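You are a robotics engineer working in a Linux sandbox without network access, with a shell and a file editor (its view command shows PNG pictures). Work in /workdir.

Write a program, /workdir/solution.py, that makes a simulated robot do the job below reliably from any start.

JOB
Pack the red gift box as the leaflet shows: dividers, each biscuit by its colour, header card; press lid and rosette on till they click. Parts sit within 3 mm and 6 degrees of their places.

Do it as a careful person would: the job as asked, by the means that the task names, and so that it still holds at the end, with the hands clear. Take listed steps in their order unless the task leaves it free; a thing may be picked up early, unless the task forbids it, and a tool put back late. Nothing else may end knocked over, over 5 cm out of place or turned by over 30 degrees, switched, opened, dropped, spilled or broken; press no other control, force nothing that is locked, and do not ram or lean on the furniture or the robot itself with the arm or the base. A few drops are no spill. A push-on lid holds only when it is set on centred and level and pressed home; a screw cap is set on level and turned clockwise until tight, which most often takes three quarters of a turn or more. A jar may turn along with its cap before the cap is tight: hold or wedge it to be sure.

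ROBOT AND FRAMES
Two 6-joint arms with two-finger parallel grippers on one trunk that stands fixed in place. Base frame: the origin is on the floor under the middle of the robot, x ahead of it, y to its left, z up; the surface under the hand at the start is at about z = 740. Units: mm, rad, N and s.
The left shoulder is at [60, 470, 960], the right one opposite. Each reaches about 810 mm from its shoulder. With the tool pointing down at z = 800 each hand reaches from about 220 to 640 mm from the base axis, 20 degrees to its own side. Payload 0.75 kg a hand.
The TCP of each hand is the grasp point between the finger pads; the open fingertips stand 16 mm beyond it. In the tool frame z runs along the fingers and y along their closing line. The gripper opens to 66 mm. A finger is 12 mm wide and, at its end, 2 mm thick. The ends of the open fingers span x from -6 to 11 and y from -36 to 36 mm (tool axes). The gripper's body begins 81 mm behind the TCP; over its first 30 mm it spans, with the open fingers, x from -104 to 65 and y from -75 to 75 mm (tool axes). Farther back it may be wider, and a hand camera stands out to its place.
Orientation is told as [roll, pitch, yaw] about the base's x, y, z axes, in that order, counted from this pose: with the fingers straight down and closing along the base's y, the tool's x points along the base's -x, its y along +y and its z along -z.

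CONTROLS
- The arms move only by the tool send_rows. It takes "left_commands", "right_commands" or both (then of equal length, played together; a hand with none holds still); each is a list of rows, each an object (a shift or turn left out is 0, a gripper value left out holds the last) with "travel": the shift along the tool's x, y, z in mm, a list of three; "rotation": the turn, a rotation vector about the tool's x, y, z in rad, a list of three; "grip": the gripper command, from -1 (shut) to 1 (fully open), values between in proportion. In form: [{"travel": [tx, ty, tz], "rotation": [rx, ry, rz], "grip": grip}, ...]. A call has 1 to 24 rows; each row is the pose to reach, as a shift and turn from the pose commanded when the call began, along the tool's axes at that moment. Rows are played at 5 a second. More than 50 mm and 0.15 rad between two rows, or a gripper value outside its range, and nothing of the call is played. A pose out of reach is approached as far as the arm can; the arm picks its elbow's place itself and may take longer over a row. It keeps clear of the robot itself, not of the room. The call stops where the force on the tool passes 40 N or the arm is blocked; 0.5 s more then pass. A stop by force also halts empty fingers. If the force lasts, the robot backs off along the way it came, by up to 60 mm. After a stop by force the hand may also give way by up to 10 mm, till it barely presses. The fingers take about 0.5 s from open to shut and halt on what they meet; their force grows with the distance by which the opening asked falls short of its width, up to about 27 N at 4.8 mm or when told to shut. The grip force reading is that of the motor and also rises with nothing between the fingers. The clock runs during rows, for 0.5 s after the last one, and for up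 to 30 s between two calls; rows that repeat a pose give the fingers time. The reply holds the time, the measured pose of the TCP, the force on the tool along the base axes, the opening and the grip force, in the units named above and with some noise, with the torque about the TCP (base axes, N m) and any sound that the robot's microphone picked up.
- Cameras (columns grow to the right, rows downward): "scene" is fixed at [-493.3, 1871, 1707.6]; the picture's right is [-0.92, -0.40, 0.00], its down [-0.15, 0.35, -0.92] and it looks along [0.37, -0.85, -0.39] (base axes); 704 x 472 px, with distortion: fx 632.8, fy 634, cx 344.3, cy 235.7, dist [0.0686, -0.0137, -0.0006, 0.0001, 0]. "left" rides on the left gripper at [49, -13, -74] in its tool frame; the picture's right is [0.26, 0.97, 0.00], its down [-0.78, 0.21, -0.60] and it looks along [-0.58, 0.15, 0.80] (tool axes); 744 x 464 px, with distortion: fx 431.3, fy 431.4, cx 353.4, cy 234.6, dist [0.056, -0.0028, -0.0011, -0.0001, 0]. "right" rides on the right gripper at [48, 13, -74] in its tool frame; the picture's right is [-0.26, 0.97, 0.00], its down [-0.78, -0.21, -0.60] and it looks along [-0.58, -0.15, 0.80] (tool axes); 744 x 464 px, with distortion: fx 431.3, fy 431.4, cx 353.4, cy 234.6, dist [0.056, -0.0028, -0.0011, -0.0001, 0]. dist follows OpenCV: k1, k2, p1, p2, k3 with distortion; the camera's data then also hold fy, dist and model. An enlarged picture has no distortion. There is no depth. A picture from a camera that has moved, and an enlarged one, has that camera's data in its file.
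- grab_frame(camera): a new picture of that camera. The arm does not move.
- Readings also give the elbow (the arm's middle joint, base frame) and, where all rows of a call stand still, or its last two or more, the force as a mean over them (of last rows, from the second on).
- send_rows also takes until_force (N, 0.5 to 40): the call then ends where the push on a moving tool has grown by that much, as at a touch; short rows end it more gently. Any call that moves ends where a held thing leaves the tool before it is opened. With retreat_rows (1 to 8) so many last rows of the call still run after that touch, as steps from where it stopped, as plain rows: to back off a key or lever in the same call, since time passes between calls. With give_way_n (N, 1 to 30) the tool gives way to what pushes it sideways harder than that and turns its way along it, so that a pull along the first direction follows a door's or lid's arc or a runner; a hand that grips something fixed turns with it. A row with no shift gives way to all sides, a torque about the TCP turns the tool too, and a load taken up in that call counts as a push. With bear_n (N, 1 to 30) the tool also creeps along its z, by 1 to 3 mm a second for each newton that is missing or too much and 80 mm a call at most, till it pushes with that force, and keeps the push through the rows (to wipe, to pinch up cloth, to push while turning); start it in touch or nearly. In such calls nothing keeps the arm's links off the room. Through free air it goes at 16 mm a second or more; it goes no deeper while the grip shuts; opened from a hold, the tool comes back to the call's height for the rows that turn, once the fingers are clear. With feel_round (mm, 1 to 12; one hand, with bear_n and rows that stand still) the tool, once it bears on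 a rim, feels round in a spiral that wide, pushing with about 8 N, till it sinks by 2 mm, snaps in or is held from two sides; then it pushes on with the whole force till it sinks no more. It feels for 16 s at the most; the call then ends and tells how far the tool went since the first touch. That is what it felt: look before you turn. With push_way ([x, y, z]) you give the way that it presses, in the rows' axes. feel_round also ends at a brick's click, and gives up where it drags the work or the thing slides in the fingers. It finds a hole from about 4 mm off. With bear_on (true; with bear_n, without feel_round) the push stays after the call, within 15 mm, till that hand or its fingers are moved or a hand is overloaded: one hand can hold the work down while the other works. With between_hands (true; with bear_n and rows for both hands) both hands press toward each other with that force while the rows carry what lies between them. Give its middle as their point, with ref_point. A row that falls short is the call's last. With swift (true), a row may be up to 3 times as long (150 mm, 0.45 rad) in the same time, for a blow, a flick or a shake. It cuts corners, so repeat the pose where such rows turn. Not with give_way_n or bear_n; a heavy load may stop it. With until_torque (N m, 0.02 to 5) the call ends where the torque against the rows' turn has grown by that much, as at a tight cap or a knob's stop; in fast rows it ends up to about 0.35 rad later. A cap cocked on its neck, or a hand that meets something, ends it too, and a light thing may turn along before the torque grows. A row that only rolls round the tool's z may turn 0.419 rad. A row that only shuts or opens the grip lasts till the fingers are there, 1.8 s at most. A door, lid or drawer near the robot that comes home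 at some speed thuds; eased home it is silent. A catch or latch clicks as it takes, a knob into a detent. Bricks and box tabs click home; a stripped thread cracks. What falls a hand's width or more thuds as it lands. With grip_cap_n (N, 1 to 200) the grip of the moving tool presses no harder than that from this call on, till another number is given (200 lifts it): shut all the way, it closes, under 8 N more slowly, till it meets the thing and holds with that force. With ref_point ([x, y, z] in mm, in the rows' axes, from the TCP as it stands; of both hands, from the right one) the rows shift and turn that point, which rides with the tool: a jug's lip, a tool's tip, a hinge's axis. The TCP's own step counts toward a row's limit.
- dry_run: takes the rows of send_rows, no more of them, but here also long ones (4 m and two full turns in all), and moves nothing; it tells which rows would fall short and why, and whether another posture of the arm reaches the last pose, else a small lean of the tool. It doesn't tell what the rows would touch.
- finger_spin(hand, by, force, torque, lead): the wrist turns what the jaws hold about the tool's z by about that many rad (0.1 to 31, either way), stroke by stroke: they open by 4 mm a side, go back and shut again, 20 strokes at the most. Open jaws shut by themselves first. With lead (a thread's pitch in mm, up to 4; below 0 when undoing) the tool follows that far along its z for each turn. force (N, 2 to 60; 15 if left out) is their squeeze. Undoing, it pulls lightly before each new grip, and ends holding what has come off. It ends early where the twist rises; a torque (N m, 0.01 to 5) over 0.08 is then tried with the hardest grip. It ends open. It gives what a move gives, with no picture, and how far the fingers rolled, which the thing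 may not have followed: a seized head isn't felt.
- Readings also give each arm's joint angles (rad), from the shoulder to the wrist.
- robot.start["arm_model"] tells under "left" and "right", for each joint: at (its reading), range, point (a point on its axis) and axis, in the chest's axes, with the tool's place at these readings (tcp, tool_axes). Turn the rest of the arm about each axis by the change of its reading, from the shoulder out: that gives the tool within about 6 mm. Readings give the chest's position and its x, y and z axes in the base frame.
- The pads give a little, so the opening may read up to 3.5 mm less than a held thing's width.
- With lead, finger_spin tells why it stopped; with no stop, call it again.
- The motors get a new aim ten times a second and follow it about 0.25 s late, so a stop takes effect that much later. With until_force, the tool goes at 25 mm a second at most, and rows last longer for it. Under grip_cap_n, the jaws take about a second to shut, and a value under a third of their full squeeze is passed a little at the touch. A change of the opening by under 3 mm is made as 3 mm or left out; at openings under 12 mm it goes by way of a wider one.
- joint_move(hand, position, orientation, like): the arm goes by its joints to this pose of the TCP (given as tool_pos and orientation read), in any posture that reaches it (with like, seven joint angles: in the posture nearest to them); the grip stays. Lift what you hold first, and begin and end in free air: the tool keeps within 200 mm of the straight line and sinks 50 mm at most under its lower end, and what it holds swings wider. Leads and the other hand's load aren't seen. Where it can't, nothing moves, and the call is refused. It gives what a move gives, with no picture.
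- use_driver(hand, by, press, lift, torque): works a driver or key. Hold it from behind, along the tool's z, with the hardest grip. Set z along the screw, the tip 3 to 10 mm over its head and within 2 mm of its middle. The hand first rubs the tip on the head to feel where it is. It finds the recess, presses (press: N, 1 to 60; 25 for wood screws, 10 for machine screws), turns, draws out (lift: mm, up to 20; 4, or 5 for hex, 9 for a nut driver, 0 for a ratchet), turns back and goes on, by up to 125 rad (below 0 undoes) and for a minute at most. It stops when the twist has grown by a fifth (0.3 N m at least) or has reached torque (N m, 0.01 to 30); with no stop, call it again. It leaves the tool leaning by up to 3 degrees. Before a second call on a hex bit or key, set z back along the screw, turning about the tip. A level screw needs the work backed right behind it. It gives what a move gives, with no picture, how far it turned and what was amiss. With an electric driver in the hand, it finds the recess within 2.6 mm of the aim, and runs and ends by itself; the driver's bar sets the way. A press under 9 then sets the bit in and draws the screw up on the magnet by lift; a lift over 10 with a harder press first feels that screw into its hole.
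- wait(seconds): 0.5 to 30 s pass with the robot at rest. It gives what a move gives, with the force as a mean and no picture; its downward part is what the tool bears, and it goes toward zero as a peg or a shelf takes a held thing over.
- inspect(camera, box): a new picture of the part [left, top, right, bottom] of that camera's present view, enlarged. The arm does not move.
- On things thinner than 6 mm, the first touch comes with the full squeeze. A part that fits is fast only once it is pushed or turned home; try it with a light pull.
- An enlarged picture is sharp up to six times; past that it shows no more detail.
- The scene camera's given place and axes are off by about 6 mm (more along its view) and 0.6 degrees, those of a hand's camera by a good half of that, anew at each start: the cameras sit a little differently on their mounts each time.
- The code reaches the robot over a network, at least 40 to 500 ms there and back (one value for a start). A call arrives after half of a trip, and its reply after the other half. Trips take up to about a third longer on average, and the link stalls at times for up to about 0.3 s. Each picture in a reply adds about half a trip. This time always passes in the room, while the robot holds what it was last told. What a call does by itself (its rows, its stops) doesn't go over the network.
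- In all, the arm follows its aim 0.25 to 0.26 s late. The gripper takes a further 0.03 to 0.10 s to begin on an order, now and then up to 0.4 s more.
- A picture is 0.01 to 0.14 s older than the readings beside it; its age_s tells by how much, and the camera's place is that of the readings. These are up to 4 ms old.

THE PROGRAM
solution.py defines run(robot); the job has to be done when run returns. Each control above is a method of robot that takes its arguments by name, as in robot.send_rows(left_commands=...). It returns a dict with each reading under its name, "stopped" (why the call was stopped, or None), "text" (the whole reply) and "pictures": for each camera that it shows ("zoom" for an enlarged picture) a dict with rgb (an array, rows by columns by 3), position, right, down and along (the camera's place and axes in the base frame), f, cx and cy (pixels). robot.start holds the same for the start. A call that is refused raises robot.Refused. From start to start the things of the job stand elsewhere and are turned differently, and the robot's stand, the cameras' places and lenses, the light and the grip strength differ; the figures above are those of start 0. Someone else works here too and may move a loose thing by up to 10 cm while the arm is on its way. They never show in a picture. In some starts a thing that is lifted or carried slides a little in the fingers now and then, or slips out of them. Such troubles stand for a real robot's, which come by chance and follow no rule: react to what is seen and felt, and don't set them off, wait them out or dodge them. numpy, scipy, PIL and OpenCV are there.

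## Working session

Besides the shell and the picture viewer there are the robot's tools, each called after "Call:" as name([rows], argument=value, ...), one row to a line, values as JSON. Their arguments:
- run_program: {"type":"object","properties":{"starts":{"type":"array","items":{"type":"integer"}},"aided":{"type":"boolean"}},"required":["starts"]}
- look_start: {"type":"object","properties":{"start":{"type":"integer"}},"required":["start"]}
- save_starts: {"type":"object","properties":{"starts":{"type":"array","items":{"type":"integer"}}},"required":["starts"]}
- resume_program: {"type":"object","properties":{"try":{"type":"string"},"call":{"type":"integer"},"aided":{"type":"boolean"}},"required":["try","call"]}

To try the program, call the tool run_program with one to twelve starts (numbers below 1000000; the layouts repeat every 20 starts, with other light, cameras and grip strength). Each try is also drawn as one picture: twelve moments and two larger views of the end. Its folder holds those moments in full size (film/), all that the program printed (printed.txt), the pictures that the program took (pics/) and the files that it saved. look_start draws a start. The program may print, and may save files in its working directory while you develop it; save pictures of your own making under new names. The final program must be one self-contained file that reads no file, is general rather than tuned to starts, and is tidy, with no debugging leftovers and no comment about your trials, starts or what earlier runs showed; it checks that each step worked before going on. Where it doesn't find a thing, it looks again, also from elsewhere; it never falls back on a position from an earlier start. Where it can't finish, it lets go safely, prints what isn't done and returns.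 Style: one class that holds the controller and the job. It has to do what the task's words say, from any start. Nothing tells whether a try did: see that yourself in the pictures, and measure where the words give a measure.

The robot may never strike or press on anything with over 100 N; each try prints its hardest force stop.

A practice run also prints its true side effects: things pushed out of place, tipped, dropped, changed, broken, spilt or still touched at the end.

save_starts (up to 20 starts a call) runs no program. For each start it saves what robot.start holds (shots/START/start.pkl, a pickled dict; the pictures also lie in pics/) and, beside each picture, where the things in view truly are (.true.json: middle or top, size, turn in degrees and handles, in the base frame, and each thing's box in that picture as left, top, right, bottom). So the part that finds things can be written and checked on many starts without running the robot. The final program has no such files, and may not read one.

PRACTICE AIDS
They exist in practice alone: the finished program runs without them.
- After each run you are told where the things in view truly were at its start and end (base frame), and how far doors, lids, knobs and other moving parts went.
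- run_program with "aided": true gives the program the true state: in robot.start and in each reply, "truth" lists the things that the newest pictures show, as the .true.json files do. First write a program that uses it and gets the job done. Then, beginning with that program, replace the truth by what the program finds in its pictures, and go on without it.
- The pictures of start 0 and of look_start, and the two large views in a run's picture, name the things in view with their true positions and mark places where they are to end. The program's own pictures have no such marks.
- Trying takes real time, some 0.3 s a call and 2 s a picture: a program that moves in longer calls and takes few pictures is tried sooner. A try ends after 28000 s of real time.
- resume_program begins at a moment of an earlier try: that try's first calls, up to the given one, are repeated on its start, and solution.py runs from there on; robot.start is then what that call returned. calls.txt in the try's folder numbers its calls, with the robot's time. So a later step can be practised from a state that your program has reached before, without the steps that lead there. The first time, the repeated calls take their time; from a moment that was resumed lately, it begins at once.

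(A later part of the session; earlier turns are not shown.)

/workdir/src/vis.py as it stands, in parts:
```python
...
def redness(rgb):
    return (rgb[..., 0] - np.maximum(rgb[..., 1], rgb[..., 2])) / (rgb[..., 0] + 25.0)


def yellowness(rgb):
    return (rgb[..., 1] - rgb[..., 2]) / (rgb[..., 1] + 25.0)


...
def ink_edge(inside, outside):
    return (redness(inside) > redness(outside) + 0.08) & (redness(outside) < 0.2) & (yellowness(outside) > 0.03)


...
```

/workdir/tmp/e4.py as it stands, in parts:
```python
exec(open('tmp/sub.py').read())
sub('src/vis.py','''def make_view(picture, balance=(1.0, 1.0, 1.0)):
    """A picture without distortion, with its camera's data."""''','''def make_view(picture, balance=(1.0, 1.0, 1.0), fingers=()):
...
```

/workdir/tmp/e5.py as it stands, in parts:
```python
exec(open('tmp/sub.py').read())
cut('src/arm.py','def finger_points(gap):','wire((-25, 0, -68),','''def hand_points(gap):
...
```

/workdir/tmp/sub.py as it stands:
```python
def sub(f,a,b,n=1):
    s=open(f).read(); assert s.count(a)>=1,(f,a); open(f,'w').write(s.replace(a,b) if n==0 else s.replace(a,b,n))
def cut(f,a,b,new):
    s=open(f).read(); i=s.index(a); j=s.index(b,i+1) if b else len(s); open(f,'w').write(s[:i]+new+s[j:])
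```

```bash
cd /workdir && cat tmp/hooks.py; echo ------; cat tmp/exp.py; echo -----; cat tmp/full.py; echo ----; cat tmp/build.py; echo ----; cat tmp/rep.py; echo ---; cat tmp/off.py; cat tmp/mg.py
```

```text
# ======== development hooks
import io, pickle, time, traceback, os, sys
np.set_printoptions(precision=2, suppress=True, linewidth=200)
DEV = Record(n=0, calls=0, views=[], job=None, t=0.0, truth=None, quiet=False)
_print = print
def print(*a, **k):
    if DEV.job is None: return _print(*a, **k)
    with open('dev.txt', 'a') as f: _print(*a, **k, file=f)
def draw(view, res=None):
    im = np.clip(view.rgb, 0, 255).astype(np.uint8)[:, :, ::-1].copy()
    for i, (v, outline, placed) in enumerate(res.items if res else []):
        if v is not view: continue
        for e in outline(inverse(placed)[:3, 3]):
            for p in project(v, carry(placed, e.points)):
                if abs(p).max() < 3000: cv2.circle(im, tuple(int(a) for a in p * 8), 6, (255, 255, 0), -1, cv2.LINE_AA, 3)
        for p, e in zip(res.matches[i].pixels, res.errors[i]):
            cv2.circle(im, tuple(int(a) for a in p * 8), 9, (0, 255, 0) if abs(e) < 1.2 else (255, 0, 255), -1, cv2.LINE_AA, 3)
    return im[::-1, ::-1]
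_fit = fit
def fit(*a, **k):
    r = _fit(*a, **k)
    vs = []
    for v, _, _ in r.items:
        if not any(v is w for w in vs): vs.append(v)
    f = sys._getframe(1); who = f.f_code.co_name + '<' + f.f_back.f_code.co_name
    if DEV.job is not None:
        for v in vs: cv2.imwrite('fit_%03d.jpg' % v.n, draw(v, r), [1, 85])
    DEV.fit = 'v%s %d/%d rest %d/%d s%.0f' % (getattr(vs[0], 'n', -1), r.hits[:len(vs),0].sum(), r.expected[:len(vs),0].sum(), r.hits[len(vs):,0].sum(), r.expected[len(vs):,0].sum(), r.strain) + ' %d%%' % (100*np.min((r.hits[:len(vs)].sum(0)+1.5)/(r.expected[:len(vs)].sum(0)+1e-3)))
    if not DEV.quiet and not who.startswith('sight<') and not who.endswith('overlook'): print('   fit', who, DEV.fit)
    return r
class Spy:
    def __init__(s, robot): s._r = robot; s.start = robot.start; s.Refused = robot.Refused
    def __getattr__(s, name):
        def call(**k):
            r = getattr(s._r, name)(**k); DEV.calls += 1; DEV.t = r.get('t', DEV.t)
            if r.get('truth'): DEV.truth = r['truth']
            DEV.last = r
            if r.get('stopped') or any(w in r['text'].lower() for w in ('sound', 'click', 'thud', 'short', 'hear')): print('   call', DEV.calls, name, 'stopped:', r.get('stopped'), '|', ' '.join(l for l in r['text'].splitlines() if not l.startswith(('left_', 'right_', 'chest', 't:')))[:300])
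            return r
        return call
_snap = GiftBoxPacker.snap
def snap(self, arm, *a, **k):
    v = _snap(self, arm, *a, **k); v.n = DEV.n; DEV.n += 1
    if DEV.job is not None:
        cv2.imwrite('view_%03d.png' % v.n, np.clip(v.rgb / arm.balance, 0, 255).round().astype(np.uint8)[:, :, ::-1])
        DEV.views.append(dict(n=v.n, arm=arm.name, joints=v.joints, gap=v.gap, focal=v.focal, centre=v.centre, balance=arm.balance, camera=v.camera,
                              call=DEV.calls, who=sys._getframe(1).f_code.co_name, truth=DEV.truth, state=dump(self)))
    return v
GiftBoxPacker.snap = snap
def wrap(name, after):
    f = getattr(GiftBoxPacker, name, None)
    if f is None: return
    def g(self, *a, **k):
        c = DEV.calls; r = f(self, *a, **k)
        if DEV.job is not None: after(self, r, DEV.calls - c, *a, **k)
        return r
    setattr(GiftBoxPacker, name, g)
def six(d): return '[%.1f %.1f %.1f | %.1f %.1f %.1f]' % (*d[:3], *np.degrees(d[3:]))
def force(arm): return np.round(DEV.last.get(arm.name + '_ft_force', [0, 0, 0]), 0)
if 1: wrap('settle', lambda s, r, n, arm, goal, *a, **k: print('   settle', n, r, six(difference(s.tool(arm), goal))))
wrap('slide', lambda s, r, n, arm, goal, *a, **k: print('   slide', r, six(difference(s.tool(arm), goal)), force(arm), 'gap %.1f' % arm.gap, 'call', DEV.calls))
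wrap('sight', lambda s, r, n, t, *a, **k: print('   sight', r, DEV.fit, 'in box', six(six_of(inverse(s.box()) @ s.where(t))), 'in hand ' + six(difference(t.pose, inverse(DEV.plan.grasp))) if t.arm and hasattr(DEV, 'plan') else ''))
_pick = GiftBoxPacker.pick
def pick(self, plan):
    DEV.plan = plan; g = plan.grasp
    print('PICK', plan.thing.kind.name, plan.thing.colour, plan.arm.name, 'cost %.1f' % plan.cost, 'at', plan.source[:2, 3], 'MEET' if plan.meeting is not None else '', 'to', plan.place[:3, 3], 'offset', g[1, 3], 'tilt %.2f' % np.arccos(-g[2, 2]), 'call', DEV.calls, 'view', DEV.n)
    return _pick(self, plan)
GiftBoxPacker.pick = pick
def show(job):
    B = inverse(job.box())
    print('box', job.box()[:2, 3], 'leaflet', (B @ job.leaflet)[:2, 3], '%.0f' % np.degrees(yaw_of(B @ job.leaflet)))
    print(' '.join('%s(%.0f %.0f %.0f)' % (t.colour or t.kind.name[:5], *job.where(t)[:2, 3], np.degrees(yaw_of(job.where(t)))) for t in job.things))
def dump(job):
    d = {k: v for k, v in vars(job).items() if k not in ('robot', 'album')}
    lens = [(a.lens.rgb, a.lens.free) for a in job.arms]
    for a in job.arms: a.lens.rgb = a.lens.free = None
    try:
        f = io.BytesIO(); p = pickle.Pickler(f); p.persistent_id = lambda o: o.name if any(o is k for k in KINDS) else None
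        p.dump(d); return f.getvalue()
    finally:
        for a, l in zip(job.arms, lens): a.lens.rgb, a.lens.free = l
def restore(job, blob):
    u = pickle.Unpickler(io.BytesIO(blob)); u.persistent_load = lambda n: [k for k in KINDS if k.name == n][0]
    job.clicks = 0; job.failures = []; job.lost = []; vars(job).update(u.load()); job.album = []
    old = getattr(job, 'steps', []); job.steps = leaflet_steps()
    for a, b in zip(old, job.steps):
        b.thing = getattr(a, 'thing', None)
        if getattr(a, 'done', False): b.thing = min((t for t in job.things if t.packed and t.kind is b.kind), key=lambda t: np.linalg.norm((t.pose - b.place)[:3, 3]))
    for a in job.arms: a.lens.rgb = np.zeros((464, 744, 3), np.uint8); a.load = 0.0
wrap('note', lambda s, r, n, *a: show(s))
wrap('sinks', lambda s, r, n, arm, place, stage: print('   SINKS', stage[0], r, 'height %.1f' % s.height(arm.held, place)))
_close = GiftBoxPacker.close_on
def close_on(self, plan):
    DEV.plan = plan; g = plan.grasp
    if plan.thing.arm: print('TAKE', plan.arm.name, 'cost %.1f' % plan.cost, 'offset', g[1, 3], 'tilt %.2f' % np.arccos(-g[2, 2]), 'call', DEV.calls, 'view', DEV.n)
    return _close(self, plan)
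GiftBoxPacker.close_on = close_on
def examined(s, r, n, things):
    for t in things:
        st = min(s.steps, key=lambda st: np.linalg.norm((st.place - t.pose)[:3, 3]) + 99 * (st.kind is not t.kind))
        print('   EXAM', t.colour or t.kind.name, any(t is u for u in r), six(difference(t.pose, st.place)), true_miss(s, t, st.place))
wrap('examine', examined)
wrap('stroke', lambda s, r, n, t, p, shift: print('   STROKE', t.colour, shift, n))
wrap('way_in', lambda s, r, n, *a: print('   WAY', r))
wrap('nudge', lambda s, r, n, arm, p, shift: print('   nudge', shift, six(six_of(inverse(s.box()) @ s.where(arm.held))), force(arm)))
wrap('press', lambda s, r, n, arm: print('   PRESS', n, force(arm)))
wrap('leave', lambda s, r, n, arm, t, place: print('   LEFT', t.colour or t.kind.name, True, six(difference(t.pose, place)), true_miss(s, t, place)))
def steps(job, upto=99):
    for i, step in enumerate(job.steps[:upto]):
        if step.thing is None: job.accomplish(step); mark(job, 'step%d' % i)
MARKS = {}
def mark(job, name):
    MARKS[name] = (DEV.calls, dump(job)); print('== mark', name, 'call', DEV.calls, 't %.0f' % DEV.t, 'view', DEV.n, 'cpu %.0f' % time.process_time())
def dev_run(robot, body, resume=None):
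    if resume:
        job = GiftBoxPacker.__new__(GiftBoxPacker); job.robot = Spy(robot)
        DEV.calls, blob = pickle.load(open('/workdir/runs/%s/log.pkl' % resume[0], 'rb'))[1][resume[1]]; restore(job, blob); DEV.job = job
    else: job = DEV.job = GiftBoxPacker(Spy(robot))
    try: body(job)
    except Exception as e: print(''.join('  %s:%d\n' % (f.name, f.lineno) for f in traceback.extract_tb(e.__traceback__)), repr(e)); _print('EXC', repr(e)[:150])
    MARKS['end'] = (DEV.calls, dump(job))
    pickle.dump((DEV.views, MARKS), open('log.pkl', 'wb'))
    print('calls', DEV.calls, 'views', DEV.n, 'cpu %.0f' % time.process_time())

def true_box():
    T = DEV.truth or []
    T = T.get('things', T) if isinstance(T, dict) else T
    D = [t for t in T if 'divider' in t['name'] and abs(t['centre'][2] - 758) < 1.5]
    B = DEV.job.box(); E = []
    for t in D:
        p = carry(inverse(B), t['centre'])[:2]
        if np.abs(p).max() > 70: continue
        q = np.array([np.sign(p[0]) * 24, 0] if 'long' in t['name'] else [0, np.round(p[1] / 48) * 48]); E.append(p - q)
    return T, B, (np.mean(E, 0) if len(E) > 2 else None)
def true_miss(job, thing, place):
    T, B, e = true_box()
    C = [carry(inverse(B), t['centre']) - place[:3, 3] for t in T if thing.kind.name in t['name'] and 'centre' in t]
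    if e is None or not C: return ''
    c = min(C, key=np.linalg.norm) - np.r_[e, 0]
    return 'TRUE [%.1f %.1f %.1f] %.1f' % (*c, np.linalg.norm(c))
_acc = GiftBoxPacker.accomplish
def accomplish(self, step):
    i = [s is step for s in self.steps].index(True)
    if i == 0 and 'surveyed' not in MARKS: mark(self, 'surveyed')
    if step.thing is None: _acc(self, step); mark(self, 'step%d' % i)
GiftBoxPacker.accomplish = accomplish
def resumed(job):
    job.prepare = lambda: None
    job.all_found = lambda: True
    job.work()
def auto(robot, cases):
    def off(case):
        job = GiftBoxPacker.__new__(GiftBoxPacker); restore(job, pickle.load(open('/workdir/runs/%s/log.pkl' % case[0], 'rb'))[1][case[1]][1])
        return sum(np.linalg.norm((forward(a, a.joints) - read_pose(robot.start, a.name))[:3, 3]) for a in job.arms)
    case = min(cases, key=off); _print(case[:2], 'off %.1f' % off(case))
    dev_run(robot, case[2], case[:2])
def upto(n):
    def body(job):
        for step in job.steps[:n + 1]: job.accomplish(step)
        for arm in job.arms: job.park(arm)
    return body
def centring(job):
    biscuits = [step for step in job.steps if step.kind is BISCUIT]
    for side in (1, -1): job.attempt(job.centre_biscuits, [each for each in biscuits if side * each.place[1, 3] > 0])
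------
def trial(job):
    job.prepare(); job.survey(); show(job); mark(job, 'surveyed')
    for i in (17, 18): job.accomplish(job.steps[i])
def run(robot): dev_run(robot, trial)
-----
def run(robot): dev_run(robot, lambda job: job.work())
----
import sys,glob
parts=['geo','vis','things','arm']+sorted(f[13:-3] for f in glob.glob('/workdir/src/job*.py'))
s=''.join(open(f'/workdir/src/{p}.py').read() for p in parts)
if len(sys.argv)>1:
    s+=open('/workdir/tmp/hooks.py').read()
    for f in sys.argv[1:]:
        s+='\n'+(open(f).read() if f.endswith('.py') else f)+'\n'
compile(s,'solution.py','exec')
open('/workdir/solution.py','w').write(s)
print(len(s.splitlines()),'lines')
----
import sys,glob,re
for pat in sys.argv[1:]:
  for d in sorted(glob.glob('/workdir/runs/%s*'%pat)):
    try: L=open(d+'/dev.txt').read().splitlines()
    except: continue
    print('##',d.split('/')[-1],L[-1]); o=[]; step=0
    for l in L:
        if l.startswith('== mark step'): step=int(l.split()[2][4:])+1
        if 'LEFT' in l:
            m=re.search(r'LEFT (\w+).*?(True|False) \[(.*?) \|(.*?)\](.*)',l); v=[float(x) for x in m[3].split()]; t=m[5].split()[-1] if m[5].strip() else ''
            o.append('%s%s%.1f%s'%(m[1][:2],':' if m[2]=='True' else '?',sum(x*x for x in v)**.5,'/'+t if t else ''))
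        elif 'SINKS' in l and 'False' in l: o.append('x')
        elif l.startswith(('Trouble','Not done')) or 'Error' in l or 'stopped:' in l and 'heard: snap' not in l: o.append('\n  <%d %s>'%(step,l.strip()[:130]))
        elif l.startswith('box'): o.append('S')
    print(' '.join(o))
---
# offline helpers: load a dev run
import subprocess,glob,json
_p=['geo','vis','things','arm']+sorted(f[13:-3] for f in glob.glob('/workdir/src/job*.py'))
exec(compile(''.join(open(f'/workdir/src/{p}.py').read() for p in _p)+open('/workdir/tmp/hooks.py').read(),'lib','exec'))
_d=open('/workdir/tmp/dev.py').read()
exec(_d[_d.index('def sheet'):_d.index('def views_of')]); exec(_d[_d.index('def ortho'):_d.index('def box_model')])
def load(run):
    V,M=pickle.load(open(f'/workdir/runs/{run}/log.pkl','rb')); return V,M
def job_at(blob):
    job=GiftBoxPacker.__new__(GiftBoxPacker); restore(job,blob); job.album=[]; return job
def get_view(run,d,job):
    rgb=cv2.imread(f'/workdir/runs/{run}/view_%03d.png'%d['n'])[:,:,::-1].astype(np.float32)*np.float32(d['balance']); rgb=np.minimum(rgb,np.float32(255*min(d['balance'])))
    v=Record(rgb=rgb,focal=d['focal'],centre=d['centre'],arm=getattr(job,d['arm']),joints=d['joints'],gap=d['gap'],n=d['n'],camera=d['camera'])
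    v.free=free_of_robot(v,[carry(inverse(job.mount(v.arm)),(FINGER+v.gap/2*Y)*(1,s,1)) for s in (1,-1)]); return v
def move_to(job,v):
    r={}
    for a in job.arms:
        T=forward(a,v.joints if a is v.arm else a.joints); r[a.name+'_tool_pos']=T[:3,3]; r[a.name+'_orientation']=Rotation.from_matrix(T[:3,:3]@DOWN).as_euler('xyz'); r[a.name+'_ft_force']=[0,0,0]; r[a.name+'_finger_gap']=v.gap if a is v.arm else a.gap
    job.take(r); v.camera=job.camera(v)
def album(run,first=4):
    V,M=load(run); job=job_at(V[4]['state']); out=[]; seen={'left':0,'right':0}; q=DEV.quiet; DEV.quiet=True
    for d in V[4:]:
        v=get_view(run,d,job); move_to(job,v)
        if d['n']==4: job.box_guess=spot_box([v])[0]
        seen[d['arm']]+=job.sight_box(v,(25,16,10,6,3,1.5,1) if seen[d['arm']]<3 else (12,8,4,2,1)); v.camera=job.camera(v); out.append(v)
    st=job.state.copy()
    for a in job.arms: st[a.flex]=0
    for v in out: v.camera=job.camera(v,st)
    DEV.quiet=q
    return job,[v for v in out if v.n>=first],V
def up(im): return np.clip(im,0,255).astype(np.uint8).transpose(1,0,2)[::-1,::-1,::-1].copy()
import sys,cv2,numpy as np,os
# mg.py cols width rundir n1 n2 ... (fit overlay if there is one; prefix v for the plain view)
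cols,w,run=int(sys.argv[1]),int(sys.argv[2]),sys.argv[3]; o=[]
for a in sys.argv[4:]:
    plain=a[0]=='v'; a=a.lstrip('v'); r=[int(x) for x in a.split('-')]
    for n in range(r[0],r[-1]+1):
        f='runs/%s/fit_%03d.jpg'%(run,n)
        if os.path.exists(f) and not plain: im=cv2.imread(f)
        else:
            im=cv2.imread('runs/%s/view_%03d.png'%(run,n))
            if im is None: continue
            im=im[::-1,::-1]
        im=cv2.resize(im,(w,int(w*.62)),interpolation=cv2.INTER_AREA); cv2.putText(im,str(n),(4,16),0,0.55,(255,128,0),2); o.append(im)
while len(o)%cols: o.append(o[0]*0)
cv2.imwrite('tmp/a.jpg',np.vstack([np.hstack(o[i:i+cols]) for i in range(0,len(o),cols)]),[1,88])
```

```bash
cd /workdir && python - <<'E'
exec(open('tmp/sub.py').read())
sub('src/vis.py','''    return (redness(inside) > redness(outside) + 0.08) & (redness(outside) < 0.2) & (yellowness(outside) > 0.03)
''','''    return (redness(inside) > redness(outside) + 0.06) & (redness(outside) < 0.42) & (yellowness(outside) > 0.02) \\
        & (inside[..., 1] < outside[..., 1])
''')
E
python tmp/build.py tmp/exp.py
```

```text
2169 lines
```

Call:
run_program(starts=[47,38,66,54,42,52], aided=true)

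```text
start 47: the program ran to its end; ended at 284 s after 133 calls; force stops 0; side effects: none; picture: runs/042_start47/film.png
truly, at the start (base frame, mm): long divider middle [414.0, -250.0, 762.0], turned -90.0 degrees; long divider middle [446.0, -250.0, 762.0], turned -90.0 degrees; short divider middle [318.0, -250.0, 762.0], turned -90.0 degrees; short divider middle [350.0, -250.0, 762.0], turned -90.0 degrees; short divider middle [382.0, -250.0, 762.0], turned -90.0 degrees; iced biscuit middle [501.0, 345.0, 752.0], turned -136.0 degrees; iced biscuit middle [440.0, 210.0, 752.0], turned -41.0 degrees; iced biscuit middle [436.0, 276.0, 752.0], turned -24.0 degrees; iced biscuit middle [431.0, 412.0, 752.0], turned 38.0 degrees; iced biscuit middle [506.0, 280.0, 752.0], turned 29.0 degrees; iced biscuit middle [498.0, 411.0, 752.0], turned 166.0 degrees; iced biscuit middle [435.0, 342.0, 752.0], turned -43.0 degrees; iced biscuit middle [569.0, 282.0, 752.0], turned -89.0 degrees; iced biscuit middle [569.0, 346.0, 752.0], turned 130.0 degrees; iced biscuit middle [504.0, 210.0, 752.0], turned -110.0 degrees; iced biscuit middle [572.0, 213.0, 752.0], turned -118.0 degrees
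truly, at the end (base frame, mm): long divider middle [414.0, -250.0, 762.0], turned -90.0 degrees; long divider middle [446.0, -250.0, 762.0], turned -90.0 degrees; short divider middle [318.0, -250.0, 762.0], turned -90.0 degrees; short divider middle [350.0, -250.0, 762.0], turned -90.0 degrees; short divider middle [382.0, -250.0, 762.0], turned -90.0 degrees; iced biscuit middle [501.0, 345.0, 752.0], turned -136.0 degrees; iced biscuit middle [440.0, 210.0, 752.0], turned -41.0 degrees; iced biscuit middle [436.0, 276.0, 752.0], turned -24.0 degrees; iced biscuit middle [431.0, 412.0, 752.0], turned 38.0 degrees; iced biscuit middle [506.0, 280.0, 752.0], turned 29.0 degrees; iced biscuit middle [498.0, 411.0, 752.0], turned 166.0 degrees; iced biscuit middle [435.0, 342.0, 752.0], turned -43.0 degrees; iced biscuit middle [569.0, 282.0, 752.0], turned -89.0 degrees; iced biscuit middle [569.0, 346.0, 752.0], turned 130.0 degrees; iced biscuit middle [504.0, 210.0, 752.0], turned -110.0 degrees; iced biscuit middle [572.0, 213.0, 752.0], turned -118.0 degrees

start 38: the program ran to its end; ended at 417 s after 243 calls; force stops 4, the hardest at 44 N; side effects: gift lid is still touched; picture: runs/042_start38/film.png
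truly, at the start (base frame, mm): long divider middle [464.0, -250.0, 762.0], turned -90.0 degrees; long divider middle [496.0, -250.0, 762.0], turned -90.0 degrees; short divider middle [368.0, -250.0, 762.0], turned -90.0 degrees; short divider middle [400.0, -250.0, 762.0], turned -90.0 degrees; short divider middle [432.0, -250.0, 762.0], turned -90.0 degrees; iced biscuit middle [483.0, 343.0, 752.0], turned -128.0 degrees; iced biscuit middle [441.0, 201.0, 752.0], turned -33.0 degrees; iced biscuit middle [427.0, 266.0, 752.0], turned -16.0 degrees; iced biscuit middle [405.0, 400.0, 752.0], turned 45.0 degrees; iced biscuit middle [496.0, 280.0, 752.0], turned 37.0 degrees; iced biscuit middle [471.0, 408.0, 752.0], turned 174.0 degrees; iced biscuit middle [417.0, 331.0, 752.0], turned -35.0 degrees; iced biscuit middle [559.0, 289.0, 752.0], turned -82.0 degrees; iced biscuit middle [550.0, 353.0, 752.0], turned 138.0 degrees; iced biscuit middle [504.0, 210.0, 752.0], turned -103.0 degrees; iced biscuit middle [570.0, 222.0, 752.0], turned -110.0 degrees
truly, at the end (base frame, mm): long divider middle [464.0, -250.0, 762.0], turned -90.0 degrees; long divider middle [496.0, -250.0, 762.0], turned -90.0 degrees; short divider middle [368.0, -250.0, 762.0], turned -90.0 degrees; short divider middle [400.0, -250.0, 762.0], turned -90.0 degrees; short divider middle [432.0, -250.0, 762.0], turned -90.0 degrees; iced biscuit middle [483.0, 343.0, 752.0], turned -128.0 degrees; iced biscuit middle [441.0, 201.0, 752.0], turned -33.0 degrees; iced biscuit middle [427.0, 266.0, 752.0], turned -16.0 degrees; iced biscuit middle [405.0, 400.0, 752.0], turned 45.0 degrees; iced biscuit middle [496.0, 280.0, 752.0], turned 37.0 degrees; iced biscuit middle [471.0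, 408.0, 752.0], turned 174.0 degrees; iced biscuit middle [417.0, 331.0, 752.0], turned -35.0 degrees; iced biscuit middle [559.0, 289.0, 752.0], turned -82.0 degrees; iced biscuit middle [550.0, 353.0, 752.0], turned 138.0 degrees; iced biscuit middle [504.0, 210.0, 752.0], turned -103.0 degrees; iced biscuit middle [570.0, 222.0, 752.0], turned -110.0 degrees
EXC RuntimeError('the right arm cannot reach its goal')

start 66: the program ran to its end; ended at 252 s after 144 calls; force stops 0; side effects: none; picture: runs/042_start66/film.png
truly, at the start (base frame, mm): long divider middle [464.0, -300.0, 762.0], turned -90.0 degrees; long divider middle [496.0, -300.0, 762.0], turned -90.0 degrees; short divider middle [368.0, -300.0, 762.0], turned -90.0 degrees; short divider middle [400.0, -300.0, 762.0], turned -90.0 degrees; short divider middle [432.0, -300.0, 762.0], turned -90.0 degrees; iced biscuit middle [472.0, 256.0, 752.0], turned -147.0 degrees; iced biscuit middle [386.0, 135.0, 752.0], turned -52.0 degrees; iced biscuit middle [394.0, 200.0, 752.0], turned -35.0 degrees; iced biscuit middle [416.0, 335.0, 752.0], turned 27.0 degrees; iced biscuit middle [463.0, 191.0, 752.0], turned 18.0 degrees; iced biscuit middle [482.0, 321.0, 752.0], turned 155.0 degrees; iced biscuit middle [406.0, 266.0, 752.0], turned -54.0 degrees; iced biscuit middle [526.0, 180.0, 752.0], turned -101.0 degrees; iced biscuit middle [538.0, 244.0, 752.0], turned 119.0 degrees; iced biscuit middle [448.0, 122.0, 752.0], turned -121.0 degrees; iced biscuit middle [515.0, 112.0, 752.0], turned -129.0 degrees
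truly, at the end (base frame, mm): long divider middle [464.0, -300.0, 762.0], turned -90.0 degrees; long divider middle [496.0, -300.0, 762.0], turned -90.0 degrees; short divider middle [368.0, -300.0, 762.0], turned -90.0 degrees; short divider middle [400.0, -300.0, 762.0], turned -90.0 degrees; short divider middle [432.0, -300.0, 762.0], turned -90.0 degrees; iced biscuit middle [472.0, 256.0, 752.0], turned -147.0 degrees; iced biscuit middle [386.0, 135.0, 752.0], turned -52.0 degrees; iced biscuit middle [394.0, 200.0, 752.0], turned -35.0 degrees; iced biscuit middle [416.0, 335.0, 752.0], turned 27.0 degrees; iced biscuit middle [463.0, 191.0, 752.0], turned 18.0 degrees; iced biscuit middle [482.0, 321.0, 752.0], turned 155.0 degrees; iced biscuit middle [406.0, 266.0, 752.0], turned -54.0 degrees; iced biscuit middle [526.0, 180.0, 752.0], turned -101.0 degrees; iced biscuit middle [538.0, 244.0, 752.0], turned 119.0 degrees; iced biscuit middle [448.0, 122.0, 752.0], turned -121.0 degrees; iced biscuit middle [515.0, 112.0, 752.0], turned -129.0 degrees

start 54: the program ran to its end; ended at 274 s after 129 calls; force stops 0; side effects: none; picture: runs/042_start54/film.png
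truly, at the start (base frame, mm): long divider middle [414.0, -300.0, 762.0], turned -90.0 degrees; long divider middle [446.0, -300.0, 762.0], turned -90.0 degrees; short divider middle [318.0, -300.0, 762.0], turned -90.0 degrees; short divider middle [350.0, -300.0, 762.0], turned -90.0 degrees; short divider middle [382.0, -300.0, 762.0], turned -90.0 degrees; iced biscuit middle [496.0, 279.0, 752.0], turned -133.0 degrees; iced biscuit middle [442.0, 141.0, 752.0], turned -38.0 degrees; iced biscuit middle [435.0, 207.0, 752.0], turned -21.0 degrees; iced biscuit middle [423.0, 342.0, 752.0], turned 40.0 degrees; iced biscuit middle [504.0, 215.0, 752.0], turned 32.0 degrees; iced biscuit middle [490.0, 345.0, 752.0], turned 169.0 degrees; iced biscuit middle [430.0, 273.0, 752.0], turned -40.0 degrees; iced biscuit middle [567.0, 219.0, 752.0], turned -87.0 degrees; iced biscuit middle [564.0, 283.0, 752.0], turned 133.0 degrees; iced biscuit middle [506.0, 144.0, 752.0], turned -107.0 degrees; iced biscuit middle [573.0, 151.0, 752.0], turned -115.0 degrees
truly, at the end (base frame, mm): long divider middle [414.0, -300.0, 762.0], turned -90.0 degrees; long divider middle [446.0, -300.0, 762.0], turned -90.0 degrees; short divider middle [318.0, -300.0, 762.0], turned -90.0 degrees; short divider middle [350.0, -300.0, 762.0], turned -90.0 degrees; short divider middle [382.0, -300.0, 762.0], turned -90.0 degrees; iced biscuit middle [496.0, 279.0, 752.0], turned -133.0 degrees; iced biscuit middle [442.0, 141.0, 752.0], turned -38.0 degrees; iced biscuit middle [435.0, 207.0, 752.0], turned -21.0 degrees; iced biscuit middle [423.0, 342.0, 752.0], turned 40.0 degrees; iced biscuit middle [504.0, 215.0, 752.0], turned 32.0 degrees; iced biscuit middle [490.0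, 345.0, 752.0], turned 169.0 degrees; iced biscuit middle [430.0, 273.0, 752.0], turned -40.0 degrees; iced biscuit middle [567.0, 219.0, 752.0], turned -87.0 degrees; iced biscuit middle [564.0, 283.0, 752.0], turned 133.0 degrees; iced biscuit middle [506.0, 144.0, 752.0], turned -107.0 degrees; iced biscuit middle [573.0, 151.0, 752.0], turned -115.0 degrees

start 42: the program ran to its end; ended at 332 s after 199 calls; force stops 0; side effects: none; picture: runs/042_start42/film.png
truly, at the start (base frame, mm): long divider middle [364.0, -200.0, 762.0], turned -90.0 degrees; long divider middle [396.0, -200.0, 762.0], turned -90.0 degrees; short divider middle [268.0, -200.0, 762.0], turned -90.0 degrees; short divider middle [300.0, -200.0, 762.0], turned -90.0 degrees; short divider middle [332.0, -200.0, 762.0], turned -90.0 degrees; iced biscuit middle [372.0, 402.0, 752.0], turned -127.0 degrees; iced biscuit middle [331.0, 259.0, 752.0], turned -32.0 degrees; iced biscuit middle [317.0, 324.0, 752.0], turned -16.0 degrees; iced biscuit middle [293.0, 458.0, 752.0], turned 46.0 degrees; iced biscuit middle [386.0, 338.0, 752.0], turned 37.0 degrees; iced biscuit middle [360.0, 467.0, 752.0], turned 174.0 degrees; iced biscuit middle [307.0, 389.0, 752.0], turned -34.0 degrees; iced biscuit middle [449.0, 349.0, 752.0], turned -81.0 degrees; iced biscuit middle [439.0, 412.0, 752.0], turned 138.0 degrees; iced biscuit middle [394.0, 268.0, 752.0], turned -102.0 degrees; iced biscuit middle [461.0, 281.0, 752.0], turned -110.0 degrees
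truly, at the end (base frame, mm): long divider middle [364.0, -200.0, 762.0], turned -90.0 degrees; long divider middle [396.0, -200.0, 762.0], turned -90.0 degrees; short divider middle [268.0, -200.0, 762.0], turned -90.0 degrees; short divider middle [300.0, -200.0, 762.0], turned -90.0 degrees; short divider middle [332.0, -200.0, 762.0], turned -90.0 degrees; iced biscuit middle [372.0, 402.0, 752.0], turned -127.0 degrees; iced biscuit middle [331.0, 259.0, 752.0], turned -32.0 degrees; iced biscuit middle [317.0, 324.0, 752.0], turned -16.0 degrees; iced biscuit middle [293.0, 458.0, 752.0], turned 46.0 degrees; iced biscuit middle [386.0, 338.0, 752.0], turned 37.0 degrees; iced biscuit middle [360.0, 467.0, 752.0], turned 174.0 degrees; iced biscuit middle [307.0, 389.0, 752.0], turned -34.0 degrees; iced biscuit middle [449.0, 349.0, 752.0], turned -81.0 degrees; iced biscuit middle [439.0, 412.0, 752.0], turned 138.0 degrees; iced biscuit middle [394.0, 268.0, 752.0], turned -102.0 degrees; iced biscuit middle [461.0, 281.0, 752.0], turned -110.0 degrees

start 52: the program ran to its end; ended at 236 s after 135 calls; force stops 0; side effects: none; picture: runs/042_start52/film.png
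truly, at the start (base frame, mm): long divider middle [414.0, -400.0, 762.0], turned -90.0 degrees; long divider middle [446.0, -400.0, 762.0], turned -90.0 degrees; short divider middle [318.0, -400.0, 762.0], turned -90.0 degrees; short divider middle [350.0, -400.0, 762.0], turned -90.0 degrees; short divider middle [382.0, -400.0, 762.0], turned -90.0 degrees; iced biscuit middle [479.0, 212.0, 752.0], turned -153.0 degrees; iced biscuit middle [380.0, 102.0, 752.0], turned -58.0 degrees; iced biscuit middle [396.0, 166.0, 752.0], turned -41.0 degrees; iced biscuit middle [433.0, 297.0, 752.0], turned 20.0 degrees; iced biscuit middle [463.0, 149.0, 752.0], turned 12.0 degrees; iced biscuit middle [496.0, 276.0, 752.0], turned 149.0 degrees; iced biscuit middle [415.0, 229.0, 752.0], turned -60.0 degrees; iced biscuit middle [525.0, 131.0, 752.0], turned -107.0 degrees; iced biscuit middle [544.0, 192.0, 752.0], turned 112.0 degrees; iced biscuit middle [441.0, 82.0, 752.0], turned -128.0 degrees; iced biscuit middle [506.0, 64.0, 752.0], turned -136.0 degrees
truly, at the end (base frame, mm): long divider middle [414.0, -400.0, 762.0], turned -90.0 degrees; long divider middle [446.0, -400.0, 762.0], turned -90.0 degrees; short divider middle [318.0, -400.0, 762.0], turned -90.0 degrees; short divider middle [350.0, -400.0, 762.0], turned -90.0 degrees; short divider middle [382.0, -400.0, 762.0], turned -90.0 degrees; iced biscuit middle [479.0, 212.0, 752.0], turned -153.0 degrees; iced biscuit middle [380.0, 102.0, 752.0], turned -58.0 degrees; iced biscuit middle [396.0, 166.0, 752.0], turned -41.0 degrees; iced biscuit middle [433.0, 297.0, 752.0], turned 20.0 degrees; iced biscuit middle [463.0, 149.0, 752.0], turned 12.0 degrees; iced biscuit middle [496.0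, 276.0, 752.0], turned 149.0 degrees; iced biscuit middle [415.0, 229.0, 752.0], turned -60.0 degrees; iced biscuit middle [525.0, 131.0, 752.0], turned -107.0 degrees; iced biscuit middle [544.0, 192.0, 752.0], turned 112.0 degrees; iced biscuit middle [441.0, 82.0, 752.0], turned -128.0 degrees; iced biscuit middle [506.0, 64.0, 752.0], turned -136.0 degrees
```

```bash
cd /workdir && for s in 47 38 66 54 42 52; do echo "## $s"; grep "PICK\|WAY\|SINKS\|PRESS\|LEFT\|Troub\|stopped\|EXAM" runs/042_start$s/dev.txt | cut -c1-170; done
```

```text
## 47
PICK card None left cost 7.4 at [324.46  -0.27]  to [79.28  0.   38.  ] offset -22.0 tilt 0.45 call 65 view 29
   WAY (0.24, -1)
   SINKS 6.5 True height 9.7
   LEFT card True [0.4 0.9 -0.4 | -0.1 0.4 -0.2] 
PICK lid None right cost 2.5 at [ 631.62 -314.09]  to [ 0.   0.  37.5] offset 0.0 tilt 0.45 call 95 view 39
Trouble: the lid is not where it was
PICK lid None right cost 2.4 at [ 629.87 -373.59]  to [ 0.   0.  37.5] offset 0.0 tilt 0.45 call 104 view 43
   SINKS -4 True height 0.4
   call 127 send_rows stopped: None | right joints allow a turn about the tool's z of: [3.84, -2.269] heard: snap
   PRESS 1 [ -9. -10.  13.]
   LEFT lid True [0.9 -0.5 -0.8 | 0.1 0.2 -0.2] 
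## 38
PICK card None right cost 10.3 at [370.5   -7.61]  to [75.27  0.   36.76] offset -22.0 tilt 0.60 call 65 view 29
   WAY (0.36, -1)
   SINKS 6.5 True height 10.2
   LEFT card True [1.5 0.2 -0.0 | -0.0 2.7 0.1] 
PICK lid None right cost 2.5 at [ 666.5  -375.11]  to [ 0.   0.  37.5] offset 0.0 tilt 0.60 call 101 view 39
   SINKS -4 True height 3.7
   call 129 send_rows stopped: stopped in row 5 (right hand): the force on the tool passed its limit at 40 N (the readings are from after the stop); the commanded pose is
   PRESS 3 [-10. -12.   4.]
   SINKS -4 True height 3.7
   call 153 send_rows stopped: stopped in row 3 (right hand): the force on the tool passed its limit at 40 N (the readings are from after the stop); the commanded pose is
   PRESS 3 [ -9. -10.   4.]
   SINKS -4 False height 6.0
   SINKS -4 True height 3.6
   call 191 send_rows stopped: stopped in row 3 (right hand): the force on the tool passed its limit at 44 N (the readings are from after the stop); the commanded pose is
   PRESS 3 [-6. -6.  6.]
   SINKS -4 True height 3.8
   call 208 send_rows stopped: stopped in row 9 (right hand): the force on the tool passed its limit at 40 N (the readings are from after the stop); the commanded pose is
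   PRESS 2 [-10.  -8.   6.]
Trouble: the lid does not go on
Trouble: the right arm cannot reach along its way
   SINKS -4 False height 7.6
Trouble: the right arm cannot reach along its way
## 66
PICK card None right cost 8.0 at [369.27 -56.05]  to [75.27  0.   36.76] offset -22.0 tilt 0.30 call 65 view 29
   WAY (0.36, -1)
   SINKS 6.5 True height 11.3
   LEFT card True [1.6 0.3 -0.4 | -0.1 3.0 0.3] 
PICK lid None right cost 1.9 at [ 635.27 -331.3 ]  to [ 0.   0.  37.5] offset 0.0 tilt 0.45 call 102 view 41
Trouble: the lid is not where it was
PICK lid None right cost 1.8 at [ 627.52 -424.55]  to [ 0.   0.  37.5] offset 0.0 tilt 0.45 call 111 view 45
   SINKS -4 True height 1.0
   call 138 send_rows stopped: None | right joints allow a turn about the tool's z of: [2.618, -3.316] heard: snap
   PRESS 2 [-19. -17.  23.]
   LEFT lid True [-2.3 -0.7 -0.9 | 0.1 0.1 0.2] 
## 54
PICK card None right cost 5.4 at [325.18 -57.34]  to [87.6  0.  39. ] offset -22.0 tilt 0.60 call 65 view 29
   WAY (0.0, -1)
   SINKS 6.5 True height 8.1
   SINKS 0 True height 0.5
   LEFT card True [-0.9 -1.2 -0.2 | -0.0 -2.0 -0.1] 
PICK lid None right cost 1.4 at [ 549.47 -307.9 ]  to [ 0.   0.  37.5] offset 0.0 tilt 0.30 call 99 view 41
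   SINKS -4 True height 1.7
   call 123 send_rows stopped: None | right joints allow a turn about the tool's z of: [2.618, -3.316] heard: snap
   PRESS 2 [-15. -16.  22.]
   LEFT lid True [0.1 0.9 -0.7 | -0.2 -0.1 0.1] 
## 42
PICK card None left cost 2.5 at [276.37  46.82]  to [87.6  0.  39. ] offset -22.0 tilt 0.30 call 65 view 29
   WAY (0.0, -1)
   SINKS 6.5 True height 10.2
   SINKS 0 True height 0.3
   LEFT card True [-1.3 0.6 -0.5 | 0.1 -3.6 -0.0] 
PICK lid None right cost 1.9 at [ 618.87 -262.93]  to [ 0.   0.  37.5] offset 0.0 tilt 0.45 call 98 view 41
   SINKS -4 False height 0.7
   SINKS -4 False height 0.6
   SINKS -4 False height 1.3
   SINKS -4 False height 1.9
   SINKS -4 True height 1.5
   call 193 send_rows stopped: None | right joints allow a turn about the tool's z of: [2.793, -3.142] heard: snap
   PRESS 1 [-12. -17.  15.]
   LEFT lid True [2.6 -0.2 0.1 | 0.1 -0.1 0.0] 
## 52
PICK card None right cost 2.3 at [ 323.39 -156.8 ]  to [87.6  0.  39. ] offset -22.0 tilt 0.15 call 65 view 29
   WAY (0.0, -1)
   SINKS 6.5 True height 7.6
   SINKS 0 True height 1.8
   LEFT card True [0.0 -1.1 -0.2 | 0.2 0.5 0.2] 
PICK lid None right cost 1.0 at [ 561.64 -420.8 ]  to [ 0.   0.  37.5] offset 0.0 tilt 0.15 call 100 view 41
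   SINKS -4 True height 0.8
   call 129 send_rows stopped: None | right joints allow a turn about the tool's z of: [2.618, -3.491] heard: snap
   PRESS 1 [-9. -8. 16.]
   LEFT lid True [0.3 -0.1 -0.6 | -0.0 0.2 0.3] 
```

```bash
cd /workdir && sed -n '/PICK lid/,$p' runs/042_start38/dev.txt | cut -c1-200 | head -90
```

```text
PICK lid None right cost 2.5 at [ 666.5  -375.11]  to [ 0.   0.  37.5] offset 0.0 tilt 0.60 call 101 view 39
   sight True v39 105/105 rest 0/0 s7 101% in box [131.2 -363.4 8.7 | 0.2 -0.2 -19.2] 
   slide True [-1.1 0.0 -2.3 | 0.2 0.4 -0.4] [-2. -1. -2.] gap 34.1 call 105
   settle 1 True [-0.4 0.2 -1.5 | -0.0 0.1 0.3]
   slide True [-0.7 0.1 0.2 | -0.1 0.0 0.2] [ 6.  1. -1.] gap 34.1 call 107
   settle 1 True [0.2 0.0 0.9 | 0.2 -0.1 -0.3]
   slide True [-2.3 -0.6 -5.3 | -0.0 0.5 0.0] [ 4.  1. -1.] gap 16.7 call 110
   slide True [-0.6 -1.5 -2.2 | -0.2 0.4 -0.4] [-6. -8. -3.] gap 16.7 call 115
   sight True v40 190/248 rest 204/324 s22 66% in box [-4.5 -2.3 55.2 | -0.6 1.1 -0.6] in hand [1.2 0.1 -0.5 | -0.1 0.6 -0.1]
   slide True [-0.4 0.7 -0.7 | -0.1 -0.0 -0.1] [ 0.  0. -3.] gap 16.7 call 118
   settle 0 True [-0.4 0.7 -0.7 | -0.1 -0.0 -0.1]
   sight True v42 186/246 rest 190/318 s4 67% in box [-0.5 0.8 49.2 | 0.0 0.0 -0.1] in hand [1.2 0.1 -0.5 | -0.1 0.7 -0.1]
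   settle 2 True [0.1 0.2 -1.8 | 0.3 -0.0 -0.0]
   slide True [3.3 1.4 7.5 | 0.8 -0.4 -0.3] [0. 1. 3.] gap 16.7 call 124
   sight True v44 183/251 rest 197/313 s25 59% in box [1.4 0.6 41.2 | -0.0 3.4 -0.7] in hand [1.6 0.3 -0.9 | -0.9 4.5 0.9]
   SINKS -4 True height 3.7
   call 129 send_rows stopped: stopped in row 5 (right hand): the force on the tool passed its limit at 40 N (the readings are from after the stop); the commanded pose is now the measured one | right 
   PRESS 3 [-10. -12.   4.]
   sight True v46 150/251 rest 181/314 s13 58% in box [5.4 0.1 43.3 | -1.0 3.8 -0.3] in hand [1.9 0.3 -1.3 | -1.3 5.6 0.2]
   slide True [0.3 -0.1 -4.6 | -0.1 0.1 0.0] [ 9. 11. -2.] gap 16.7 call 134
   settle 4 True [-0.4 -0.8 -0.3 | 0.1 0.2 -0.1]
   sight True v48 189/259 rest 175/340 s10 65% in box [-1.5 -0.3 49.6 | 0.1 0.2 -0.4] in hand [1.9 0.2 -1.3 | -1.2 5.5 0.1]
   settle 2 True [0.2 -0.0 0.9 | 0.4 -0.1 -0.1]
   slide True [3.7 1.4 7.8 | 1.1 -0.5 -0.7] [12. 13.  1.] gap 16.9 call 144
   sight True v50 184/269 rest 170/330 s15 62% in box [2.6 1.3 41.5 | -0.1 3.2 -1.1] in hand [2.4 0.5 -1.8 | -1.7 9.2 0.8]
   slide True [3.8 2.4 10.4 | 1.3 -0.7 -0.5] [ 2. -0.  2.] gap 16.9 call 148
   sight True v52 181/273 rest 170/333 s3 58% in box [2.3 1.5 41.2 | -0.1 3.4 -1.0] in hand [2.4 0.5 -1.9 | -1.6 9.7 0.9]
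   SINKS -4 True height 3.7
   call 153 send_rows stopped: stopped in row 3 (right hand): the force on the tool passed its limit at 40 N (the readings are from after the stop); the commanded pose is now the measured one | right 
   PRESS 3 [ -9. -10.   4.]
   sight True v54 162/265 rest 170/344 s7 57% in box [5.1 0.2 43.5 | -1.4 3.7 -0.2] in hand [2.5 0.3 -1.8 | -1.8 10.3 0.1]
   slide True [1.2 -0.4 -0.4 | 0.2 -0.1 0.2] [ 4.  4. -3.] gap 16.7 call 158
   settle 1 True [0.1 0.1 -0.5 | -0.0 -0.2 0.0]
   sight True v56 149/266 rest 166/356 s5 54% in box [-0.6 0.2 49.5 | -0.1 -0.4 -0.2] in hand [2.5 0.3 -1.8 | -1.6 10.1 -0.1]
   settle 3 True [0.1 -0.4 -0.6 | -0.2 -0.1 -0.0]
   slide True [3.5 2.8 9.5 | 1.3 -0.6 -0.2] [10. 12.  2.] gap 16.7 call 166
   sight True v58 155/268 rest 171/347 s25 56% in box [2.3 2.6 43.2 | -1.2 3.4 -1.7] in hand [3.0 0.2 -2.5 | -0.6 14.7 0.9]
   slide True [3.3 3.2 12.4 | 1.6 -0.8 0.2] [2. 1. 2.] gap 16.7 call 170
   sight True v60 156/267 rest 170/345 s11 58% in box [2.8 2.8 43.5 | -1.4 3.3 -2.3] in hand [3.0 0.2 -2.6 | 0.3 15.2 1.3]
   SINKS -4 False height 6.0
   slide True [-1.4 -0.4 -2.3 | 0.1 0.3 -0.1] [ 0.  1. -1.] gap 16.7 call 173
   sight True v62 135/278 rest 175/357 s8 40% in box [1.3 2.8 59.8 | -1.1 3.2 -2.1] in hand [3.2 0.0 -2.0 | 0.2 14.5 1.1]
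   slide True [1.5 0.7 0.3 | 0.2 0.0 0.2] [ 5.  6. -3.] gap 16.7 call 176
   settle 1 True [0.0 0.7 -0.6 | 0.0 0.2 0.2]
   sight True v64 126/266 rest 166/356 s5 42% in box [-0.8 0.9 49.1 | -0.1 0.4 -0.1] in hand [3.1 0.0 -1.7 | 0.3 14.5 1.3]
   settle 5 True [-0.4 -0.2 -1.1 | -0.3 0.2 -0.1]
   slide True [3.5 1.0 7.2 | 1.4 -0.0 -0.6] [ 4.  4. -1.] gap 16.7 call 186
   sight True v66 174/266 rest 168/339 s9 64% in box [1.3 1.2 41.1 | -0.1 3.3 -0.9] in hand [2.9 0.1 -1.7 | 0.0 18.1 1.7]
   SINKS -4 True height 3.6
   call 191 send_rows stopped: stopped in row 3 (right hand): the force on the tool passed its limit at 44 N (the readings are from after the stop); the commanded pose is now the measured one | right 
   PRESS 3 [-6. -6.  6.]
   sight True v68 153/272 rest 164/347 s6 55% in box [6.0 0.1 46.5 | -1.0 3.8 -0.5] in hand [3.1 0.1 -2.2 | -0.1 20.5 1.5]
   slide True [0.3 -0.7 -3.1 | -0.0 0.4 -0.0] [ 0.  3. -3.] gap 16.7 call 196
   settle 1 True [-0.3 0.2 -2.2 | 0.2 0.3 -0.2]
   sight True v70 169/272 rest 155/352 s10 61% in box [-1.6 0.4 47.5 | 0.0 -0.1 0.1] in hand [3.3 0.0 -2.5 | 0.1 20.0 1.2]
   settle 3 True [-0.1 -0.5 -1.5 | 0.1 -0.2 0.0]
   slide True [2.9 2.0 7.5 | 1.3 -0.3 -0.4] [10.  9. -4.] gap 16.9 call 204
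   sight True v72 140/270 rest 168/346 s17 51% in box [1.1 0.9 41.3 | 0.1 3.1 -0.8] in hand [3.3 0.2 -2.6 | -0.4 23.5 1.5]
   SINKS -4 True height 3.8
   call 208 send_rows stopped: stopped in row 9 (right hand): the force on the tool passed its limit at 40 N (the readings are from after the stop); the commanded pose is now the measured one | right 
   PRESS 2 [-10.  -8.   6.]
Trouble: the lid does not go on
   slide True [0.5 1.1 1.2 | 0.2 -0.3 0.1] [ 1.  2. -3.] gap 16.7 call 211
   slide True [-0.5 -2.6 -4.4 | -0.4 0.5 -0.2] [ 4.  4. -4.] gap 16.7 call 214
   sight True v74 162/277 rest 148/349 s10 58% in box [-0.4 -0.6 52.1 | -1.9 1.6 0.6] in hand [3.6 0.1 -3.3 | -0.0 25.2 0.8]
   slide True [-1.6 -0.3 -2.3 | -0.3 0.4 -0.1] [-4. -0. -3.] gap 16.7 call 217
   settle 2 True [0.2 -0.3 -0.6 | 0.1 -0.0 0.1]
   sight True v76 132/254 rest 152/342 s5 44% in box [1.4 -0.5 48.5 | -0.0 -0.2 0.2] in hand [3.6 0.1 -3.2 | -0.0 25.2 0.7]
   settle 2 True [0.2 -0.3 -1.3 | -0.1 0.0 -0.2]
Trouble: the right arm cannot reach along its way
   slide True [-0.9 0.3 -1.1 | 0.0 0.1 -0.1] [ 2.  2. -4.] gap 16.7 call 224
   slide True [-1.2 -2.1 -2.3 | -0.2 0.3 -0.2] [-6. -6. -0.] gap 16.7 call 227
   sight True v78 143/231 rest 151/380 s18 58% in box [-1.5 -2.7 52.9 | 0.9 0.2 0.3] in hand [5.8 0.1 -3.2 | -1.0 24.7 0.9]
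   slide True [-0.0 -1.2 -2.8 | -0.2 0.4 -0.0] [-2. -6. -0.] gap 16.7 call 230
   settle 1 True [0.5 0.5 0.3 | 0.1 -0.4 -0.2]
   sight True v80 144/248 rest 149/373 s9 56% in box [0.9 1.0 50.0 | 0.0 -0.4 -0.1] in hand [5.5 0.0 -3.6 | -1.1 25.0 0.5]
   settle 2 True [-0.2 -0.0 -1.5 | -0.4 0.2 0.0]
   slide True [3.5 2.6 10.4 | 1.1 -0.7 -0.3] [ 5.  6. -1.] gap 16.7 call 237
   sight True v82 167/256 rest 150/371 s16 63% in box [3.1 4.0 45.1 | 0.3 -0.0 -1.1] in hand [3.8 0.2 -3.4 | -0.4 26.0 0.6]
   SINKS -4 False height 7.6
   slide True [0.3 1.6 0.5 | 0.5 0.2 -0.1] [ 1.  1. -2.] gap 16.7 call 240
   sight True v84 162/263 rest 179/369 s11 59% in box [3.5 5.9 65.0 | 0.4 0.1 -1.3] in hand [4.1 0.3 -4.1 | -0.4 25.9 0.5]
Trouble: the right arm cannot reach along its way
   slide True [0.5 0.6 -0.2 | 0.3 0.2 -0.1] [ 2.  2. -2.] gap 16.7 call 243
  dev_run:2118
  trial:2167
  accomplish:2144
  accomplish:1961
  carry_out:1947
  set_down:1613
```

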